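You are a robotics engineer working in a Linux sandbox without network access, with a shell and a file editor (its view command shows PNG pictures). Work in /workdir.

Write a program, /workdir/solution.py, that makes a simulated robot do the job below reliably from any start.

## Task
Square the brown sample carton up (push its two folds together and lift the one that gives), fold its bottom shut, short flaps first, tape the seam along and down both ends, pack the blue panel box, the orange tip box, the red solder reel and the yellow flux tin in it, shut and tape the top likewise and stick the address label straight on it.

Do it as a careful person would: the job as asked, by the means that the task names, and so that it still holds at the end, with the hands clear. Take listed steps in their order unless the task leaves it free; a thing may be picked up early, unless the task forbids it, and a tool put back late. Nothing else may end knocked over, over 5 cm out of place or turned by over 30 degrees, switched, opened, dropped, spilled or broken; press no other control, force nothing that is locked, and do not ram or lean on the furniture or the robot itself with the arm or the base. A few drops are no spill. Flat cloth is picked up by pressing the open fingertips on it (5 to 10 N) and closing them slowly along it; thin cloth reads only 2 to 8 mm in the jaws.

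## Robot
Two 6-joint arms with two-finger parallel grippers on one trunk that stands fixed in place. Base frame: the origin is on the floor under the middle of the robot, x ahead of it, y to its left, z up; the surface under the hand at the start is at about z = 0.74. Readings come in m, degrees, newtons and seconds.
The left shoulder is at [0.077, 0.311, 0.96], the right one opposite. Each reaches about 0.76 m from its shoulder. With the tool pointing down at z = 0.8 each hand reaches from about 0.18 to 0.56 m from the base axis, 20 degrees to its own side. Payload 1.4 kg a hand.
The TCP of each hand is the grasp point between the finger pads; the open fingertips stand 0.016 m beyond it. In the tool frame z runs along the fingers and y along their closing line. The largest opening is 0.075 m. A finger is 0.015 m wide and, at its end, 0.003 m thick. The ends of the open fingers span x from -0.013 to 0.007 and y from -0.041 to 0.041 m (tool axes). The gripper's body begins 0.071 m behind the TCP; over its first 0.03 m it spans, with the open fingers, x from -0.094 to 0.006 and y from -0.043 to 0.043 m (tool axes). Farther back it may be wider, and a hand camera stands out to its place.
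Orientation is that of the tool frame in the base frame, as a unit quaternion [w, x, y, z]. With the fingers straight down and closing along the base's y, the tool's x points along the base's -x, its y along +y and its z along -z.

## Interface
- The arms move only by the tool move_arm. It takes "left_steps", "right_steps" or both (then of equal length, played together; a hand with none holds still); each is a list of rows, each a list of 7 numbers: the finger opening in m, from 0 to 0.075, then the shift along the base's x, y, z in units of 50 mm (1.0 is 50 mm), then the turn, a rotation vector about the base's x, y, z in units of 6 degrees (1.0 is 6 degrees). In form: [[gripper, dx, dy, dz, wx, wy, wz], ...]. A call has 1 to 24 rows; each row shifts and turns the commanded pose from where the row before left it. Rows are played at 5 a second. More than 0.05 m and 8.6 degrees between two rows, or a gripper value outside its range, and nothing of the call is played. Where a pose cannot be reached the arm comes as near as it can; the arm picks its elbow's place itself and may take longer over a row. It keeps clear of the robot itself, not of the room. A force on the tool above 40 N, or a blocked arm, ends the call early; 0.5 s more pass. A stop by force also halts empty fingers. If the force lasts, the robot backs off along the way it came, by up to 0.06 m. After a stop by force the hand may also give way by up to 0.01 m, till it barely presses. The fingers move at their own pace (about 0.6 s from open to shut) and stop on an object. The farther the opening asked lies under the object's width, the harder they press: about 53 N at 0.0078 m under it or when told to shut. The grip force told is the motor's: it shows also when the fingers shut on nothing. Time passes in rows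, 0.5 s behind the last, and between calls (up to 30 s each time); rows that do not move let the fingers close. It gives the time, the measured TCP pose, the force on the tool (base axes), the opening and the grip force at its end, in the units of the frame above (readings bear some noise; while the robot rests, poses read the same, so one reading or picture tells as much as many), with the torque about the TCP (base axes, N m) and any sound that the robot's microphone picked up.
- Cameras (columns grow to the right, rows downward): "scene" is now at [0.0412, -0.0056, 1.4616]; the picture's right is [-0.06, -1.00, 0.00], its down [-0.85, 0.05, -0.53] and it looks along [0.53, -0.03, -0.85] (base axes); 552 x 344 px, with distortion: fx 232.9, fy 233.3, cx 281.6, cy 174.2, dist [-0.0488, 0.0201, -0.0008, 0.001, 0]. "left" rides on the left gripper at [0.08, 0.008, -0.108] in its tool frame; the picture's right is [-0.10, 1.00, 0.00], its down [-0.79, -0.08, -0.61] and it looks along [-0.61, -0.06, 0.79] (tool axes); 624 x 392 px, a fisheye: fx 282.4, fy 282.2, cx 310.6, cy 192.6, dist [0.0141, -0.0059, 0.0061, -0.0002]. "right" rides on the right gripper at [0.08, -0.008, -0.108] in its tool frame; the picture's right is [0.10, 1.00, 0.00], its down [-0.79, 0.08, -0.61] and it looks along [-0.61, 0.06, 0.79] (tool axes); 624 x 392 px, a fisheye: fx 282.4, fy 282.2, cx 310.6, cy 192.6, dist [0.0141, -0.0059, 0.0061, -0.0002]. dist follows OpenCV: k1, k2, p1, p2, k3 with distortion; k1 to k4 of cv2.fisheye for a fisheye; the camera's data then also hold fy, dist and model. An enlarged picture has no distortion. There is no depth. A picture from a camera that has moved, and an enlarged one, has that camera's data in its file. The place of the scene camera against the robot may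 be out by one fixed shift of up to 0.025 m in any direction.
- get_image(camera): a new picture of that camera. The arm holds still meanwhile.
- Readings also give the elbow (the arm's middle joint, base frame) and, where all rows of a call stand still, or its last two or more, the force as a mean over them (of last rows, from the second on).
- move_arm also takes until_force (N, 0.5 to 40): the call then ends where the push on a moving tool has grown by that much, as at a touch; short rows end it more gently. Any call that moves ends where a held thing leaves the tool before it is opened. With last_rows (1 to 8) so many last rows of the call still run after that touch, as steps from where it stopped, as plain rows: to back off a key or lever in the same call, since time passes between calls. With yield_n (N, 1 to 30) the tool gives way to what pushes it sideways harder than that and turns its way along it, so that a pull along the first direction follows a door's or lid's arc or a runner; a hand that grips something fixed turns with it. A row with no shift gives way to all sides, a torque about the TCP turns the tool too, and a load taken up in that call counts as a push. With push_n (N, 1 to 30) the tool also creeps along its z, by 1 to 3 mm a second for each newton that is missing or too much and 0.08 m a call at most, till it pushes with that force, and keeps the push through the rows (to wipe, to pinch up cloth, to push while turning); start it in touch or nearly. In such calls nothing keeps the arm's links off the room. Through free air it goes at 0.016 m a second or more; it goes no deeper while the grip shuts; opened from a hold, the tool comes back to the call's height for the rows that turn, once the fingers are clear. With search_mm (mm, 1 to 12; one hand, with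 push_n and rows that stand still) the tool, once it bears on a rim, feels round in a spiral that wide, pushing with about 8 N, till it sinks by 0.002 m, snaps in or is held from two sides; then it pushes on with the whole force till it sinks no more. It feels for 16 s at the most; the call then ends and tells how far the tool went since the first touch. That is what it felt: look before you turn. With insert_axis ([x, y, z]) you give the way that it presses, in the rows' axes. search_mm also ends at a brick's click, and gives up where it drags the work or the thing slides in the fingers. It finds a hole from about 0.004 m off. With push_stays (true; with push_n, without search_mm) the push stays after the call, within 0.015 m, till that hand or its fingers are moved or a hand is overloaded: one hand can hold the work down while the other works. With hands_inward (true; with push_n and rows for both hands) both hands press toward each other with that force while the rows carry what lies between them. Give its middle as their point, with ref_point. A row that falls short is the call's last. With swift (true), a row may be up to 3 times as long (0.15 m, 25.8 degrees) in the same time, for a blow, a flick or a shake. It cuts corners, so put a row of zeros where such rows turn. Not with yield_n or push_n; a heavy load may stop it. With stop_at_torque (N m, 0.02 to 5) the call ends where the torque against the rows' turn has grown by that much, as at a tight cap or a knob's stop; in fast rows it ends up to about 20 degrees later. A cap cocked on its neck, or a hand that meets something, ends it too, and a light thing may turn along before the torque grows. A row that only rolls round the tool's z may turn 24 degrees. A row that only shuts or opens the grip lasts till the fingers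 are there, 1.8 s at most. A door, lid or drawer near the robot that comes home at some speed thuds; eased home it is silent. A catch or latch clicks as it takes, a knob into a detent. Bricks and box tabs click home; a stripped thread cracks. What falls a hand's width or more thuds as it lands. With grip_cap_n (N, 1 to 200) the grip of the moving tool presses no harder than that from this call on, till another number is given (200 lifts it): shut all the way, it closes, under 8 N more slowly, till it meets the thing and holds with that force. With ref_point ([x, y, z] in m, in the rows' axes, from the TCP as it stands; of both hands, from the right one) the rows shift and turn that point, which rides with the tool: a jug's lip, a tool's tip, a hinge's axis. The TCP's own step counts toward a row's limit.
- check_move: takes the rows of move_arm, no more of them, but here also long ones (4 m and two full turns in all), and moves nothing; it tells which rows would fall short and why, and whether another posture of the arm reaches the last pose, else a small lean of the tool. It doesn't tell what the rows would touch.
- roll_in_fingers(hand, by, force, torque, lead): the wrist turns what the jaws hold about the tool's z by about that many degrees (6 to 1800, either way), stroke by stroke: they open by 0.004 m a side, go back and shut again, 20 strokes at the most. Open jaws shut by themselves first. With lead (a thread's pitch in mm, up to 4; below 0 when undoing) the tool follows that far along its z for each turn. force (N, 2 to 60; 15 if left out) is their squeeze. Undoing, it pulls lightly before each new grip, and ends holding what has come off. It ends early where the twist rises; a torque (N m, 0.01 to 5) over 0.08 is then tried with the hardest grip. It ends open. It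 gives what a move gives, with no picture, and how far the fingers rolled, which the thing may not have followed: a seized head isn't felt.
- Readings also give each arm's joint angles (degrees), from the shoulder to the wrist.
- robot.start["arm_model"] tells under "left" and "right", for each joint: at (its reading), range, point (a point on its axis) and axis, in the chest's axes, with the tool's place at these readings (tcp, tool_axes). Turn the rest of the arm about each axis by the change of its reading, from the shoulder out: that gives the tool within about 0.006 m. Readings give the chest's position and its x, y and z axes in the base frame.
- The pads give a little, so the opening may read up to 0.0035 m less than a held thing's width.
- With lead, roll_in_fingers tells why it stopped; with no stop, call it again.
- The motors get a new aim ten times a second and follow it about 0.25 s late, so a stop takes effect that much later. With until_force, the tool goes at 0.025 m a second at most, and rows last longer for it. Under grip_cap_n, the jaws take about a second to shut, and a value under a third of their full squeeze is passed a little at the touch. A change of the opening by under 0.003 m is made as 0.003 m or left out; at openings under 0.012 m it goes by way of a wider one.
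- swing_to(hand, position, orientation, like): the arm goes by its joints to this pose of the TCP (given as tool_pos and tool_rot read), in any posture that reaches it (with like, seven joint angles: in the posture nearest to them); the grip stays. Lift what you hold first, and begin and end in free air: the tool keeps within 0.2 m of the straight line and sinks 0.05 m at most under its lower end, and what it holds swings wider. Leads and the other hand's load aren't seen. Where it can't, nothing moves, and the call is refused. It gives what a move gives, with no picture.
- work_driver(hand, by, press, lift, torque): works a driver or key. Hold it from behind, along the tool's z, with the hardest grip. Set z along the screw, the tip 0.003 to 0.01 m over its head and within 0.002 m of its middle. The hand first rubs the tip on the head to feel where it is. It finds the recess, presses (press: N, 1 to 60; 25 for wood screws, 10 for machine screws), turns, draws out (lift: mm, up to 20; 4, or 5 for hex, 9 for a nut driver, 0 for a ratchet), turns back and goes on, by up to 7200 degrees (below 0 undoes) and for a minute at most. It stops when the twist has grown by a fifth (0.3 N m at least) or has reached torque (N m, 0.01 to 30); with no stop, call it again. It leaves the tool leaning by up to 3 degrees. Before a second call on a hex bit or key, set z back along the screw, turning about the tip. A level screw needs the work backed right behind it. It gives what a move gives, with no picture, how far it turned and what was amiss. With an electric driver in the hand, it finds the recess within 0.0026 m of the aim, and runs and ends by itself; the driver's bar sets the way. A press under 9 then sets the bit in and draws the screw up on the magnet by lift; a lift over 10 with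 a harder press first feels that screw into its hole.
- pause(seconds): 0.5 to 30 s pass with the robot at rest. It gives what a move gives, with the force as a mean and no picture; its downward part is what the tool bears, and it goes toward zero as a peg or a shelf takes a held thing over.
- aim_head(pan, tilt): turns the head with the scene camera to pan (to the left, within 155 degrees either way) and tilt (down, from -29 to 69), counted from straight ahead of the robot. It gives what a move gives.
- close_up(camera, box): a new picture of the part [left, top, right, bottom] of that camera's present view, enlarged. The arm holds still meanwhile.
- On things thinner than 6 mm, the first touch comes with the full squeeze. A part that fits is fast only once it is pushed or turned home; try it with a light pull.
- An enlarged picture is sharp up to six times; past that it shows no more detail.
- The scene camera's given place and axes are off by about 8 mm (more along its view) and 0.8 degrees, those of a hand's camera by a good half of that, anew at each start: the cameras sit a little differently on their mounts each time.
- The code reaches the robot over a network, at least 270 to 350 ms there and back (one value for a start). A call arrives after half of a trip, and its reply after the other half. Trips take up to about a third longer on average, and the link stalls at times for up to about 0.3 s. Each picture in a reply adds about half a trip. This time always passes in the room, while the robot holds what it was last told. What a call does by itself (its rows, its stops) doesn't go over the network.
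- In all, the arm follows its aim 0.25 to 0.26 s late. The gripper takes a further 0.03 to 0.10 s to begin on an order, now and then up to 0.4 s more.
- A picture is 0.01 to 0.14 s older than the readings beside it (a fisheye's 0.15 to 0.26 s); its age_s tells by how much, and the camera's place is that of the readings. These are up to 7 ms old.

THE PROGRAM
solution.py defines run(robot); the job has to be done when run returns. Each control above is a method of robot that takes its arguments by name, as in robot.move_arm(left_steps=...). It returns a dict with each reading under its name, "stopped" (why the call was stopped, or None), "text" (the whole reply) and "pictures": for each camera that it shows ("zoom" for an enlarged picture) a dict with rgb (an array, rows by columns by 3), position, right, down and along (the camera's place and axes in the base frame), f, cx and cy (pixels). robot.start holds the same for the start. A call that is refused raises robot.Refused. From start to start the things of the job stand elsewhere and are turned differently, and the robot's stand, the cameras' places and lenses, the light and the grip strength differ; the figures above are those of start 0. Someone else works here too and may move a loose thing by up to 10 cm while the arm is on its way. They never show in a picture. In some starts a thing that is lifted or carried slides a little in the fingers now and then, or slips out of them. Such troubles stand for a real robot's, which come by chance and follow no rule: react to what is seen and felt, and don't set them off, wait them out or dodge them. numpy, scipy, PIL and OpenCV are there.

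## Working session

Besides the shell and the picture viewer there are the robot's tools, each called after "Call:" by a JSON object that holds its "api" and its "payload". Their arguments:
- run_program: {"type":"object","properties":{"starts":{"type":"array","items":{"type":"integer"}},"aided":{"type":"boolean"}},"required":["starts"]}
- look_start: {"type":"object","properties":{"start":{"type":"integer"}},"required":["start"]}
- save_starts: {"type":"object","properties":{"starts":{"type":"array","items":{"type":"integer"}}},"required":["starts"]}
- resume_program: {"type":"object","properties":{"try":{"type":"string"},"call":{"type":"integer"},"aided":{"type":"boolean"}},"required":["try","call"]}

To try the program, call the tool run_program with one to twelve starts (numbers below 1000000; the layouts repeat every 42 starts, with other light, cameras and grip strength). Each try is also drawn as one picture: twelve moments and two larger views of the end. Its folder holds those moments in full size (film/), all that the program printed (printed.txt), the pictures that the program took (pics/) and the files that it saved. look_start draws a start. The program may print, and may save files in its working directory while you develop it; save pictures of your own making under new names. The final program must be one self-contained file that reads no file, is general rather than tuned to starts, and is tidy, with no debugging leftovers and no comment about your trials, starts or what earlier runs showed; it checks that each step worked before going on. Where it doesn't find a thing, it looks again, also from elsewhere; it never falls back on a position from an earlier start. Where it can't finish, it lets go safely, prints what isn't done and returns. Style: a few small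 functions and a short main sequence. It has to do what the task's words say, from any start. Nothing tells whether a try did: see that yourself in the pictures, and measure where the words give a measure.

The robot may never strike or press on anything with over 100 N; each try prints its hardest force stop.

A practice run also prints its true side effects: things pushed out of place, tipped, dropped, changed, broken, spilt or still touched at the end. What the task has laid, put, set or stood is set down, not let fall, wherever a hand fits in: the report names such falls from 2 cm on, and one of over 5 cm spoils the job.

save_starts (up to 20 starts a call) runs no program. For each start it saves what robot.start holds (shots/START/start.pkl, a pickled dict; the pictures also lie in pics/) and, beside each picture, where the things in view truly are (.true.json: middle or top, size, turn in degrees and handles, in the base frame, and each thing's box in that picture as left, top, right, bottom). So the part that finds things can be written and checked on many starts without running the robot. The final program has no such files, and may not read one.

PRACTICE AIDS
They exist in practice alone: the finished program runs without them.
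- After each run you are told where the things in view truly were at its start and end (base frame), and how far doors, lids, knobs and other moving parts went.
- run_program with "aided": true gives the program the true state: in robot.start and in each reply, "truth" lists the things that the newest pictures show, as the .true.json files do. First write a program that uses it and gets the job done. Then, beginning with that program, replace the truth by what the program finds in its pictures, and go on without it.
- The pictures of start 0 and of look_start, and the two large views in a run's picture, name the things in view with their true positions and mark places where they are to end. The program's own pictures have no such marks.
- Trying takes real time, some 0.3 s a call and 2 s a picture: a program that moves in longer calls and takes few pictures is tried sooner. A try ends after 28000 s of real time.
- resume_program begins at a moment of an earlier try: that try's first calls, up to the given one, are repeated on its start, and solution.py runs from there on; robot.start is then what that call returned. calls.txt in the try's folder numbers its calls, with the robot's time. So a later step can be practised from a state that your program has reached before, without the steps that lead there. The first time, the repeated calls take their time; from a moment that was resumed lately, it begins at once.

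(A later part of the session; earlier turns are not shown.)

Call:
{"api": "run_program", "payload": {"starts": [0,1], "aided": true}}

```text
start 0: the program ran to its end; ended at 131 s after 72 calls; force stops 0; side effects: none; picture: runs/052_start0/film.png
truly, at the start (base frame, m): brown sample carton middle [0.383, 0.045, 0.742], turned -84.0 degrees; blue panel box middle [0.605, 0.133, 0.759], turned -42.0 degrees; brown sample carton inside top [0.341, 0.041, 0.818], turned -84.0 degrees; orange tip box middle [0.675, -0.425, 0.752], turned 100.0 degrees; red solder reel middle [0.546, 0.259, 0.756], turned 84.0 degrees; yellow flux tin middle [0.498, -0.507, 0.755], turned 174.0 degrees; address label middle [0.324, 0.3, 0.815], turned -103.0 degrees; label feeder middle [0.356, 0.293, 0.777], turned -103.0 degrees; red tape gun middle [0.419, -0.306, 0.769], turned 10.0 degrees; brown sample carton right bottom flap middle [0.32, -0.148, 0.744], turned to -0.0 degrees (shut 90.0, open 0.0); brown sample carton back bottom flap middle [0.313, -0.113, 0.751], turned to 0.0 degrees (shut 90.0, open 0.0); brown sample carton right wall middle [0.402, -0.139, 0.744], turned to 2.0 degrees (shut 90.0, open 0.0)
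truly, at the end (base frame, m): brown sample carton middle [0.396, 0.058, 0.742], turned -97.0 degrees; blue panel box middle [0.605, 0.133, 0.759], turned -42.0 degrees; brown sample carton inside top [0.354, 0.063, 0.818], turned -97.0 degrees; orange tip box middle [0.675, -0.425, 0.752], turned 100.0 degrees; red solder reel middle [0.546, 0.259, 0.756], turned 84.0 degrees; yellow flux tin middle [0.498, -0.507, 0.755], turned 174.0 degrees; address label middle [0.324, 0.3, 0.815], turned -103.0 degrees; brown sample carton left wall middle [0.401, 0.093, 0.748], turned to 2.0 degrees (shut 90.0, open 0.0); brown sample carton right wall middle [0.372, -0.126, 0.744], turned to 2.0 degrees (shut 90.0, open 0.0); brown sample carton left bottom flap middle [0.319, 0.103, 0.748], turned to 0.0 degrees (shut 90.0, open 0.0); brown sample carton right bottom flap middle [0.291, -0.115, 0.745], turned to 0.4 degrees (shut 90.0, open 0.0); brown sample carton back wall middle [0.377, -0.091, 0.751], turned to 178.0 degrees (shut 90.0, open 0.0); brown sample carton left top flap middle [0.482, 0.082, 0.748], turned to -0.0 degrees (shut 90.0, open 0.0); label feeder middle [0.356, 0.293, 0.777], turned -103.0 degrees; red tape gun middle [0.419, -0.306, 0.769], turned 10.0 degrees; brown sample carton back bottom flap middle [0.291, -0.08, 0.751], turned to 0.0 degrees (shut 90.0, open 0.0)
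truly, parts that move: brown sample carton right bottom flap turns from 90 (shut) to 0 (open) degrees: -0 at the start, -0 to 0.4 on the way, 0.4 at the end; brown sample carton back bottom flap turns from 90 (shut) to 0 (open) degrees: 0 at the start, 0 to 0 on the way, 0 at the end; brown sample carton right wall turns from 90 (shut) to 0 (open) degrees: 2 at the start, 2 to 2 on the way, 2 at the end; brown sample carton left bottom flap turns from 90 (shut) to 0 (open) degrees: 0 at the start, 0 to 0 on the way, 0 at the end; brown sample carton left wall turns from 90 (shut) to 0 (open) degrees: 2 at the start, 2 to 2 on the way, 2 at the end; brown sample carton back wall turns from 90 (shut) to 0 (open) degrees: 178 at the start, 178 to 178 on the way, 178 at the end; brown sample carton front bottom flap turns from 90 (shut) to 0 (open) degrees: 0 at the start, 0 to 0.1 on the way, 0.1 at the end; brown sample carton left top flap turns from 90 (shut) to 0 (open) degrees: 0 at the start, -0.1 to 0 on the way, -0 at the end

start 1: the program ran to its end; ended at 125 s after 65 calls; force stops 0; side effects: none; picture: runs/052_start1/film.png
truly, at the start (base frame, m): blue panel box middle [0.692, 0.183, 0.759], turned -10.0 degrees; brown sample carton inside top [0.463, 0.144, 0.818], turned -92.0 degrees; orange tip box middle [0.599, -0.431, 0.752], turned -138.0 degrees; red solder reel middle [0.619, 0.311, 0.756], turned 157.0 degrees; yellow flux tin middle [0.443, -0.392, 0.755], turned 170.0 degrees; address label middle [0.448, 0.335, 0.815], turned -90.0 degrees; brown sample carton back bottom flap middle [0.414, -0.005, 0.751], turned to 0.0 degrees (shut 90.0, open 0.0); brown sample carton back wall middle [0.501, -0.007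, 0.751], turned to 178.0 degrees (shut 90.0, open 0.0); brown sample carton front bottom flap middle [0.419, 0.145, 0.742], turned to 0.0 degrees (shut 90.0, open 0.0); brown sample carton left bottom flap middle [0.424, 0.18, 0.748], turned to 0.0 degrees (shut 90.0, open 0.0); label feeder middle [0.481, 0.335, 0.777], turned -90.0 degrees; brown sample carton back top flap middle [0.587, -0.01, 0.751], turned to 0.0 degrees (shut 90.0, open 0.0); red tape gun middle [0.519, -0.256, 0.769], turned 10.0 degrees; brown sample carton left wall middle [0.506, 0.178, 0.748], turned to 2.0 degrees (shut 90.0, open 0.0); brown sample carton front top flap middle [0.592, 0.14, 0.742], turned to 0.0 degrees (shut 90.0, open 0.0)
truly, at the end (base frame, m): brown sample carton middle [0.433, 0.099, 0.742], turned -90.0 degrees; blue panel box middle [0.692, 0.183, 0.759], turned -10.0 degrees; brown sample carton inside top [0.391, 0.099, 0.818], turned -90.0 degrees; orange tip box middle [0.599, -0.431, 0.752], turned -138.0 degrees; red solder reel middle [0.619, 0.311, 0.756], turned 157.0 degrees; yellow flux tin middle [0.443, -0.392, 0.755], turned 170.0 degrees; address label middle [0.448, 0.335, 0.815], turned -90.0 degrees; brown sample carton left wall middle [0.433, 0.134, 0.748], turned to 2.0 degrees (shut 90.0, open 0.0); brown sample carton left bottom flap middle [0.351, 0.134, 0.748], turned to 0.0 degrees (shut 90.0, open 0.0); brown sample carton right wall middle [0.433, -0.087, 0.744], turned to 2.0 degrees (shut 90.0, open 0.0); label feeder middle [0.481, 0.335, 0.777], turned -90.0 degrees; red tape gun middle [0.519, -0.256, 0.769], turned 10.0 degrees; brown sample carton right bottom flap middle [0.351, -0.086, 0.744], turned to -0.0 degrees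 (shut 90.0, open 0.0); brown sample carton back wall middle [0.433, -0.051, 0.751], turned to 178.0 degrees (shut 90.0, open 0.0); brown sample carton front bottom flap middle [0.347, 0.099, 0.742], turned to 0.0 degrees (shut 90.0, open 0.0); brown sample carton left top flap middle [0.516, 0.134, 0.748], turned to 0.0 degrees (shut 90.0, open 0.0)
truly, parts that move: brown sample carton back bottom flap turns from 90 (shut) to 0 (open) degrees: 0 at the start, 0 to 0.1 on the way, 0.1 at the end; brown sample carton back wall turns from 90 (shut) to 0 (open) degrees: 178 at the start, 168.4 to 178 on the way, 178 at the end; brown sample carton front bottom flap turns from 90 (shut) to 0 (open) degrees: 0 at the start, 0 to 0.1 on the way, 0 at the end; brown sample carton left bottom flap turns from 90 (shut) to 0 (open) degrees: 0 at the start, 0 to 0 on the way, 0 at the end; brown sample carton back top flap turns from 90 (shut) to 0 (open) degrees: 0 at the start, 0 to 0.1 on the way, 0.1 at the end; brown sample carton left wall turns from 90 (shut) to 0 (open) degrees: 2 at the start, 2 to 11.6 on the way, 2 at the end; brown sample carton front top flap turns from 90 (shut) to 0 (open) degrees: 0 at the start, 0 to 0.1 on the way, -0 at the end; brown sample carton left top flap turns from 90 (shut) to 0 (open) degrees: 0 at the start, 0 to 0 on the way, 0 at the end
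```

```bash
cd /workdir && dev/lg 052 survey 55
```

```text
runs/052_start0
== survey call 30 t=43
#31 t=43 find carton (0.391,-0.026,-83,0) err 0,4,0 tilt 0 lw=2
#34 t=58 find carton (0.392,-0.030,-84,0) err 1,0,0 tilt 0 lw=2
#36 t=64 find carton (0.397,-0.007,-103,0) err 2,5,0 tilt 0 lw=2
#39 t=70 find carton (0.397,-0.007,-103,0) err 2,5,0 tilt 0 lw=2
#41 t=75 find carton (0.392,-0.001,-100,0) err 1,5,0 tilt 0 lw=2
#44 t=82 find carton (0.408,0.067,-98,-10) err 4,-1,1 tilt 0 lw=2
#46 L [1 -1 2] [1 0 0] R [0 0 1] [0 -1 0] [404 68] lw=2
#49 L [0 -9 1] [-2 8 3] R [-7 5 1] [-4 -9 2] [403 63] lw=2
#51 L [0 -12 2] [5 19 0] R [0 7 2] [-7 -18 3] [405 63] lw=2
#53 L [0 -16 3] [8 28 1] R [7 9 3] [-7 -30 3] [406 63] lw=2
#55 L [0 -15 2] [2 28 2] R [7 9 -2] [-5 -29 0] [406 63] lw=2
#57 L [-1 -14 2] [3 27 1] R [2 9 -1] [-3 -25 -2] [405 64] lw=2
#59 L [-1 -11 1] [4 18 2] R [-5 7 -3] [-4 -19 -1] [403 64] lw=2
#61 L [0 -9 1] [3 11 3] R [-7 3 -4] [-2 -11 -4] [403 64] lw=2
#63 L [0 -6 1] [2 4 5] R [-1 -5 -5] [1 -4 -1] [405 64] lw=2
#66 L [2 11 0] [-3 1 6] R [0 0 -1] [3 -2 0] [405 66] lw=2
#69 L [3 18 0] [-2 8 7] R [-4 -7 -2] [0 -3 0] [403 59] lw=2
#72 t=130 find carton (0.401,0.057,-96,-10) err 5,-1,1 tilt 0 lw=2
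 def sq(b): lay_out(b); open_out(b,33,145); D.verbose=0; assert 80<b.spots[CARTON].bend<105
 ^^^^^^^^^^^^^^^^^^^^^^^^^^^
AssertionError
real 134 sim 130 calls 72
runs/052_start1
== survey call 30 t=47
#31 t=47 find carton (0.506,0.066,-91,0) tilt None lw=2
#34 t=64 find carton (0.506,0.066,-91,0) err 4,-2,1 tilt 0 lw=2
#37 t=72 find carton (0.427,0.028,-90,0) err 2,-2,1 tilt 0 lw=2
#40 t=80 find carton (0.430,0.102,-89,-7) err 4,-3,2 tilt 0 lw=2
#42 L [1 1 1] [-1 0 1] R [1 2 1] [-4 -2 2] [426 105] lw=2
#45 L [-4 -6 1] [-1 9 2] R [0 9 3] [-2 -8 -1] [428 99] lw=2
#47 L [-3 -10 2] [-2 17 2] R [3 12 4] [-1 -16 1] [430 98] lw=2
#49 L [-3 -14 3] [-5 28 4] R [10 16 6] [3 -26 1] [432 98] lw=2
#51 L [-2 -14 3] [-6 29 3] R [8 15 -1] [4 -27 0] [431 97] lw=2
#53 L [0 -17 2] [-3 23 3] R [-6 9 -7] [5 -24 0] [429 93] lw=2
#55 L [4 -15 1] [-1 17 3] R [-17 5 -7] [1 -18 -1] [428 92] lw=6
#57 L [5 -9 1] [-3 9 2] R [-3 4 -5] [3 -9 0] [433 95] lw=11
#59 L [6 0 0] [1 2 1] R [1 2 -5] [-1 -3 -1] [435 103] lw=5
#62 L [6 18 -1] [-2 0 4] R [1 4 -2] [0 0 -1] [435 101] lw=2
#65 t=124 find carton (0.437,0.095,-88,-7) err 4,-4,1 tilt 0 lw=2
 def sq(b): lay_out(b); open_out(b,33,145); D.verbose=0; assert 80<b.spots[CARTON].bend<105
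 ^^^^^^^^^^^^^^^^^^^^^^^^^^^
AssertionError
real 125 sim 124 calls 65
```

```bash
cd /workdir && ls . src dev && wc -l src/* && cat src/a_geom.py src/b_arms.py
```

```text
.:
__pycache__
dev
pics
runs
shots
solution.py
src
start0
view

dev:
_state.py
base.py
c1.py
col.py
dbg.py
e1.py
e10.py
e11.py
e12.py
e13.py
e14.py
e15.py
e16.py
e17.py
e18.py
e19.py
e2.py
e20.py
e21.py
e22.py
e23.py
e3.py
e4.py
e5.py
e6.py
e7.py
e8.py
e9.py
fake.py
last
lay.py
lg
lib.py
mk
names.py
offline.py
ortho.py
ov.py
res
rig.py
s1.py
s2.py
s3.py
s4.py
scene0.py
state
t1.py
t2.py
t3.py
t4.py
tile.py
v
x1.py
x2.py
x3.py
x4.py

src:
a_geom.py
b_arms.py
c_see.py
d_things.py
e_bench.py
f_square.py
g_carry.py
  251 src/a_geom.py
  170 src/b_arms.py
  148 src/c_see.py
  135 src/d_things.py
  151 src/e_bench.py
  138 src/f_square.py
   79 src/g_carry.py
 1072 total
"""Squares up, tapes, packs and labels the sample carton with two arms.

Lengths are in metres and angles in degrees, in the robot's base frame.
"""
from itertools import product
from typing import NamedTuple

import cv2
import numpy as np
from scipy.optimize import least_squares


# ---------------------------------------------------------------- geometry

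X, Y, Z = np.eye(3)
NONE = np.zeros(3)
SIDE = {'left': 1, 'right': -1}
OTHER = {'left': 'right', 'right': 'left'}
TABLE = .74


class Trouble(Exception):
    """A step could not be done."""


def vec(*values):
    return np.array(values, float)


def norm(v):
    return float(np.linalg.norm(v))


def unit(v):
    return v / norm(v)


def sin(angle):
    return np.sin(np.radians(angle))


def cos(angle):
    return np.cos(np.radians(angle))


def wrap(angle, period=360):
    return (angle + period / 2) % period - period / 2


def heading(angle):
    return vec(cos(angle), sin(angle), 0)


def angle_of(x, y):
    return np.degrees(np.arctan2(y, x))


def rot(axis, angle):
    return cv2.Rodrigues(unit(axis) * np.radians(angle))[0]


def rotvec(matrix):
    return cv2.Rodrigues(np.ascontiguousarray(matrix))[0].ravel()


def from_quaternion(q):
    return cv2.Rodrigues(2 * np.arctan2(norm(q[1:]), q[0]) * unit(vec(*q[1:]) + 1e-12))[0]


def to_quaternion(matrix):
    turn = rotvec(matrix) + 1e-12
    return [float(np.cos(norm(turn) / 2)), *map(float, unit(turn) * np.sin(norm(turn) / 2))]


def frame(z, x):
    """Axes with this z, and an x as near to the given one as can be."""
    z = unit(z)
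    x = unit(x - z * (x @ z))
    return np.column_stack([x, np.cross(z, x), z])


def leaning(x, tilt=0, toward=None, lean=0):
    """A tool that points down, its camera on side x; the tip is tilted away from x, and leant toward a side."""
    axes = rot(np.cross(Z, x), tilt) @ frame(-Z, x)
    return axes if toward is None else rot(np.cross(toward, Z), lean) @ axes


class Box(NamedTuple):
    middle: np.ndarray
    half: np.ndarray
    axes: np.ndarray = np.eye(3)

    def corners(self):
        signs = np.array([[i, j, k] for i in (-1, 1) for j in (-1, 1) for k in (-1, 1)])
        return self.middle + (signs * self.half) @ self.axes.T

    def gap(self, balls):
        """Distance from the box of each ball (x, y, z, radius); below 0 where they overlap."""
        out = np.abs((balls[..., :3] - self.middle) @ self.axes) - self.half
        return np.linalg.norm(np.maximum(out, 0), axis=-1) + np.minimum(out.max(-1), 0) - balls[..., 3]


def beads(a, b, radius, count):
    return np.c_[np.linspace(a, b, count), np.broadcast_to(radius, count)]


def placed(balls, origin, axes):
    centres = np.einsum('...ij,nj->...ni', axes, balls[:, :3]) + origin[..., None, :]
    return np.concatenate([centres, np.broadcast_to(balls[:, 3:], (*centres.shape[:-1], 1))], -1)


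# ---------------------------------------------------------------- the arms' build

LOW = vec(-148, -88, 16, -88, 2, -118)
HIGH = vec(173, 118, 175, 88, 178, 118)
STIFFNESS = vec(80, 80, 80, 10, 10, 10)         # N m per radian
FRICTION = vec(1, 1, 1, .15, .15, .15)          # N m
TIP = vec(0, 0, .016)                           # the fingertips, in the tool's frame
TRUNK = [Box(vec(0, 0, .8), vec(.155, .4, .105)), Box(vec(0, 0, 1.25), vec(.05, .05, .35))]


class Aim(NamedTuple):
    """Where a point that rides with the tool is to be, and the force that it is to press with."""
    point: np.ndarray
    axes: np.ndarray
    grip: float = 0.
    at: np.ndarray = TIP
    push: np.ndarray = NONE

    @property
    def tcp(self):
        return self.point - self.axes @ self.at

    def moved(self, shift):
        return self._replace(point=self.point + shift)

    def pressing(self, push):
        return self._replace(push=push)

    def opened(self, grip):
        return self._replace(grip=grip)


def touching(point, axes, toward):
    """Shut fingertips with that corner on the point which is foremost in this direction."""
    return Aim(point, axes, 0., TIP + vec(.007, .003, 0) * np.clip(3 * toward @ axes, -1, 1))


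def spin(axis, angles):
    """Rotations about the axis with this index, for an array of angles."""
    i, j = (axis + 1) % 3, (axis + 2) % 3
    out = np.zeros((*np.shape(angles), 3, 3))
    out[..., axis, axis] = 1
    out[..., i, i] = out[..., j, j] = cos(angles)
    out[..., j, i] = sin(angles)
    out[..., i, j] = -out[..., j, i]
    return out


def forward(hand, q):
    """TCP, tool axes, and the points that outline the links, at joint angles q."""
    s = SIDE[hand]
    axes = spin(2, -s * q[..., 0])
    shoulder = vec(.06, .3 * s, .96) + .02 * axes[..., 0]
    axes = axes @ spin(1, q[..., 1])
    elbow = shoulder + .264 * axes[..., 2]
    fore = axes @ spin(1, q[..., 2] - 90)
    pitch = elbow + fore @ vec(.245, 0, .06)
    axes = fore @ spin(1, q[..., 3])
    wrist = pitch + .074 * axes[..., 0]
    outline = shoulder, elbow, elbow + .05 * fore[..., 2], pitch, wrist, wrist + .04 * axes[..., 2]
    axes = axes @ spin(2, s * (q[..., 4] - 90)) @ spin(0, -s * q[..., 5])
    return wrist + axes @ vec(.1663, 0, -.044), axes @ np.array([Z, Y, -X]), outline


def inverse(hand, tcp, axes):
    """Joint angles for poses, whether in their range or not; the arm is stretched where it is too far."""
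    s = SIDE[hand]
    wrist = tcp - axes @ vec(.044, 0, .1663) - vec(.06, .3 * s, .96)
    yaw = angle_of(wrist[..., 0], wrist[..., 1])
    axes = spin(2, -yaw) @ axes
    side = np.degrees(np.arcsin(np.clip(axes[..., 1, 2], -1, 1)))
    pitch = wrap(angle_of(axes[..., 0, 2], -axes[..., 2, 2]) - 90) + 90
    rest = spin(2, -side) @ spin(1, -pitch) @ axes
    roll = angle_of(rest[..., 1, 1], rest[..., 2, 1])
    out, up = np.hypot(wrist[..., 0], wrist[..., 1]) - .02 - .074 * cos(pitch), wrist[..., 2] + .074 * sin(pitch)
    reach = np.hypot(out, up)
    bend = np.arccos(np.clip((.264 ** 2 + reach ** 2 - .245 ** 2 - .06 ** 2) / (.528 * reach), -1, 1))
    upper = angle_of(up, out) - np.degrees(bend)
    lower = angle_of(out - .264 * sin(upper), .264 * cos(upper) - up) + angle_of(.245, .06)
    return np.stack([-s * yaw, upper, wrap(lower - upper) + 90, wrap(pitch - lower), 90 + s * side, -s * roll], -1)


def joints(hand, aim):
    return inverse(hand, aim.tcp, aim.axes)


def jacobian(hand, q, at):
    tcp, axes, _ = forward(hand, q + np.vstack([np.zeros(6), .01 * np.eye(6)]))
    points = tcp + axes @ at
    turns = (axes[1:] @ axes[0].T)[:, (2, 0, 1), (1, 2, 0)]
    return np.c_[points[1:] - points[0], turns].T / np.radians(.01)


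def hand_balls(width):
    """The gripper and its camera as balls, in the tool's frame."""
    parts = [beads((-.044, 0, -.11), (-.044, 0, -.166), .04, 3), beads((0, 0, -.135), (.07, 0, -.128), .01, 4),
             vec(.091, 0, -.122, .02)]
    thick = np.linspace(.003, .013, 7)
    for s in (1, -1):
        y = s * width / 2
        parts += [beads((.004, y + s * .002, .013), (-.005, y + s * .013, -.06), thick, 7),
                  beads((-.005, y + s * .002, .013), (-.08, y + s * .013, -.06), thick, 7),
                  beads((-.012, s * .025, -.088), (-.076, s * .025, -.088), .02, 4)]
    return np.vstack(parts)


def arm_balls(hand, q, tool_balls):
    """An arm with the balls that ride on its tool, at joint angles q."""
    tcp, axes, (shoulder, elbow, crook, pitch, wrist, motor) = forward(hand, q)
    centres = np.concatenate([np.linspace(shoulder, elbow, 6, axis=-2)[..., 2:, :],
                              np.linspace(crook, pitch, 7, axis=-2), np.stack([wrist, motor], -2)], -2)
    links = np.concatenate([centres, np.full((*centres.shape[:-1], 1), .046)], -1)
    return np.concatenate([links, placed(tool_balls, tcp, axes)], -2)


def comfort(hand, aims, obstacles, load=None):
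    """For each aim, 1 where the arm has ample room there and in its joints, and about 0 where it has none."""
    q = inverse(hand, np.array([aim.tcp for aim in aims]), np.array([aim.axes for aim in aims]))
    tool = hand_balls(aims[0].grip)
    need = np.minimum(.2 * (TIP[2] - tool[:, 2]), .022)
    if load is not None:
        tool, need = np.vstack([tool, load]), np.r_[need, np.full(len(load), .012)]
    balls = arm_balls(hand, q, tool)
    need = np.r_[np.full(balls.shape[1] - len(need), .03), need]
    room = np.min([(box.gap(balls) + .004) / (need + .004) for box in obstacles + TRUNK], (0, 2))
    return np.minimum(np.minimum(room, 1), np.minimum(q - LOW, HIGH - q).min(-1) / 14)


def easiest(hand, way, obstacles, *ranges, load=None):
    """The most comfortable way(hand, *style), a list of aims, and its score; a range's first values are preferred."""
    ways = [way(hand, *style) for style in product(*ranges)]
    scores = comfort(hand, sum(ways, []), obstacles, load).reshape(len(ways), -1).min(1)
    scores -= .03 * np.sum(list(product(*(range(len(values)) for values in ranges))), 1)
    return ways[scores.argmax()], scores.max()


def together(way, obstacles, *ranges):
    """The easiest ways of both hands as stages ({hand: aim}), and the worse score."""
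    ways, scores = zip(*(easiest(hand, way, obstacles, *ranges) for hand in SIDE))
    return [dict(zip(SIDE, aims)) for aims in zip(*ways)], min(scores)


# ---------------------------------------------------------------- moving the arms

class Arms:
    """Moves the soft arms: by checked ways through free air, and with feedback where they touch."""

    def __init__(self, robot):
        self.robot = robot
        self.reading = robot.start
        self.sent = {hand: (*self.pose(hand), min(.075, self.width(hand))) for hand in SIDE}
        self.lead = {hand: np.zeros(6) for hand in SIDE}       # how far the joints' commands run ahead
        self.aim = {}
        self.load = {}                                         # balls of what a hand holds
        self.unsure = set()                                    # hands whose commanded pose a stop has changed
        self.sounds = ''
        self.random = np.random.default_rng(0)

    def call(self, name, **arguments):
        reply = getattr(self.robot, name)(**arguments)
        if 't' in reply:
            self.reading = reply
            self.sounds += ''.join(line for line in reply['text'].split('\n') if line.startswith('heard'))
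        return reply

    def pose(self, hand):
        return vec(*self.reading[hand + '_tool_pos']), from_quaternion(self.reading[hand + '_tool_rot'])

    def point(self, hand, at=TIP):
        tcp, axes = self.pose(hand)
        return tcp + axes @ at

    def width(self, hand):
        return self.reading[hand + '_gripper_width']

    def play(self, paths, step, **options):
        """Runs each hand through its list of (tcp, axes, opening); False if that was cut short."""
        rows, poses = {hand: [] for hand in paths}, {hand: [] for hand in paths}
        last = {hand: self.sent[hand] for hand in paths}
        for stage in zip(*paths.values()):
            stage = dict(zip(paths, stage))
            moves = {hand: (to[0] - last[hand][0], rotvec(to[1] @ last[hand][1].T)) for hand, to in stage.items()}
            count = max(max(norm(shift), norm(turn) * .3) for shift, turn in moves.values()) // step + 1
            for hand, (shift, turn) in moves.items():
                tcp, axes, grip = last[hand]
                for part in np.arange(1, count + 1) / count:
                    opening = float(np.clip(grip + part * (stage[hand][2] - grip), 0, .075))
                    rows[hand].append([opening, *map(float, np.r_[shift / .05, np.degrees(turn) / 6] / count)])
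                    poses[hand].append((tcp + part * shift, cv2.Rodrigues(part * turn)[0] @ axes, opening))
            last = stage
        for first in range(0, len(rows[hand]), 24):
            reply = self.call('move_arm', **{h + '_steps': rows[h][first:first + 24] for h in paths}, **options)
            stopped = reply['stopped'] or 'out of reach' in reply['text']
            for hand in paths:
                end = poses[hand][:first + 24][-1]
                self.sent[hand] = (*self.pose(hand), end[2]) if stopped else end
            if stopped:
                self.unsure |= set(paths)
                return False
        return True

    def command(self, hand, aim):
        """The pose to ask for so that the hand comes to its aim and presses there."""
        q = joints(hand, aim)
        strain = np.degrees(jacobian(hand, q, aim.at)[:3].T @ aim.push / STIFFNESS)
        return (*forward(hand, np.clip(q + self.lead[hand] + strain, LOW + .5, HIGH - .5))[:2], aim.grip)

    def glide(self, *stages, step=.015, **options):
        """Straight from one stage ({hand: aim}) to the next, without feedback."""
        self.aim.update(stages[-1])
        return self.play({hand: [self.command(hand, stage[hand]) for stage in stages] for hand in stages[0]},
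                         step, **options)

    def correct(self, hand, aim, limit):
        """Adds to the lead what the hand lags behind its aim, except along its push. Returns that lag."""
        tcp, axes = self.pose(hand)
        error = np.r_[aim.point - tcp - axes @ aim.at, rotvec(aim.axes @ axes.T)]
        lag = error[:3].copy()
        jac = jacobian(hand, joints(hand, aim), aim.at)
        if aim.push.any():
            along = np.r_[unit(aim.push), NONE]
            spring = along @ np.linalg.inv(jac / STIFFNESS @ jac.T)
            error -= along * (spring @ error) / (spring @ along)
            lag -= along[:3] * (lag @ along[:3])
        lead = self.lead[hand] + .8 * np.degrees(np.linalg.solve(jac, error))
        force = np.linalg.lstsq(jac[:3].T / FRICTION[:, None], STIFFNESS * np.radians(lead) / FRICTION, rcond=None)[0]
        self.lead[hand] = lead * min(1, limit / (norm(force) + 1e-9))
        return norm(lag)

    def follow(self, *stages, within=.004, limit=14, tries=3, step=.012):
        """From stage to stage with feedback, straining by `limit` newtons at most. Returns the last lag."""
        for stage in stages:
            for _ in range(tries):
                self.glide(stage, step=step)
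                lag = max(self.correct(hand, aim, limit) for hand, aim in stage.items())
                if lag < within:
                    break
        return lag

    def grip(self, hand, width, **options):
        self.aim[hand] = self.aim[hand].opened(width)
        self.play({hand: [(*self.sent[hand][:2], width)]}, 1, **options)

    def wait(self, seconds):
        self.call('pause', seconds=seconds)

    def tool_balls(self, hand, width):
        return np.vstack([hand_balls(width), *([self.load[hand]] if hand in self.load else [])])

    def clearance(self, hand, q, width, obstacles, other=True):
        """The least gap to the obstacles, the trunk and the other arm, at each of the joint angles q."""
        balls = arm_balls(hand, q, self.tool_balls(hand, width))
        gaps = np.min([box.gap(balls).min(-1) for box in obstacles + TRUNK], 0)
        if other:
            other = OTHER[hand]
            still = arm_balls(other, inverse(other, *self.pose(other)), self.tool_balls(other, self.width(other)))
            apart = np.linalg.norm(balls[..., None, :3] - still[:, :3], axis=-1) - balls[..., 3:] - still[:, 3]
            gaps = np.minimum(gaps, apart.min((-1, -2)))
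        return gaps

    def plan(self, hand, aim, obstacles):
        """A short way in joint angles that keeps off everything, or None."""
        start, goal = inverse(hand, *self.pose(hand)), joints(hand, aim)
        width = max(aim.grip, self.width(hand))
        ends = self.clearance(hand, np.array([start, goal]), width, obstacles) - .004

        def route(vias):
            nodes = [start, *vias, goal]
            return np.vstack([np.linspace(a, b, int(np.abs((b - a) * vec(1, 1, 1, .6, .6, .4)).max() / 2.5) + 2)[1:]
                              for a, b in zip(nodes, nodes[1:])])

        def free(way, margin):
            run = np.linalg.norm(np.diff(forward(hand, way)[0], axis=0, prepend=self.pose(hand)[0][None]), axis=1).cumsum()
            need = np.minimum(margin, np.minimum(ends[0] + run / 6, ends[1] + (run[-1] - run) / 6))
            return all((self.clearance(hand, way[part], width, obstacles) > need[part]).all()
                       for part in (slice(2, None, 5), slice(None)))

        if free(route([]), .035):
            return route([])
        for margin, spread in ((.035, 12), (.03, 25), (.015, 15), (.015, 40)):
            tries = [np.clip(start + np.outer(np.sort(self.random.random(count)), goal - start)
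                             + self.random.normal(0, spread, (count, 6)) - vec(0, spread / 2, 0, 0, 0, 0),
                             LOW + 5, HIGH - 5) for count in (1, 2) * 100]
            for way in sorted(map(route, tries), key=len):
                if free(way, margin):
                    return way
        return None

    def travel(self, hand, aim, obstacles):
        """Takes one hand through free air to its aim."""
        for _ in range(3):
            way = self.plan(hand, aim, obstacles)
            if way is None:
                raise Trouble('no free way for the %s arm' % hand)
            self.lead[hand], self.aim[hand] = np.zeros(6), aim
            tcps, axes, _ = forward(hand, np.clip(way[::-2][::-1], LOW + .5, HIGH - .5))
            if self.play({hand: [(*pose, aim.grip) for pose in zip(tcps, axes)]}, .04):
                return self.settle(hand)
        raise Trouble('the %s arm was stopped on its way' % hand)

    def settle(self, hand):
        """After a stop, tells the robot afresh which pose is commanded."""
        if hand in self.unsure:
            tcp, axes, _ = self.sent[hand]
            try:
                self.call('swing_to', hand=hand, position=list(map(float, tcp)), orientation=to_quaternion(axes),
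                          like=self.reading[hand + '_joint angles'])
                self.unsure.discard(hand)
            except self.robot.Refused:
                pass
```

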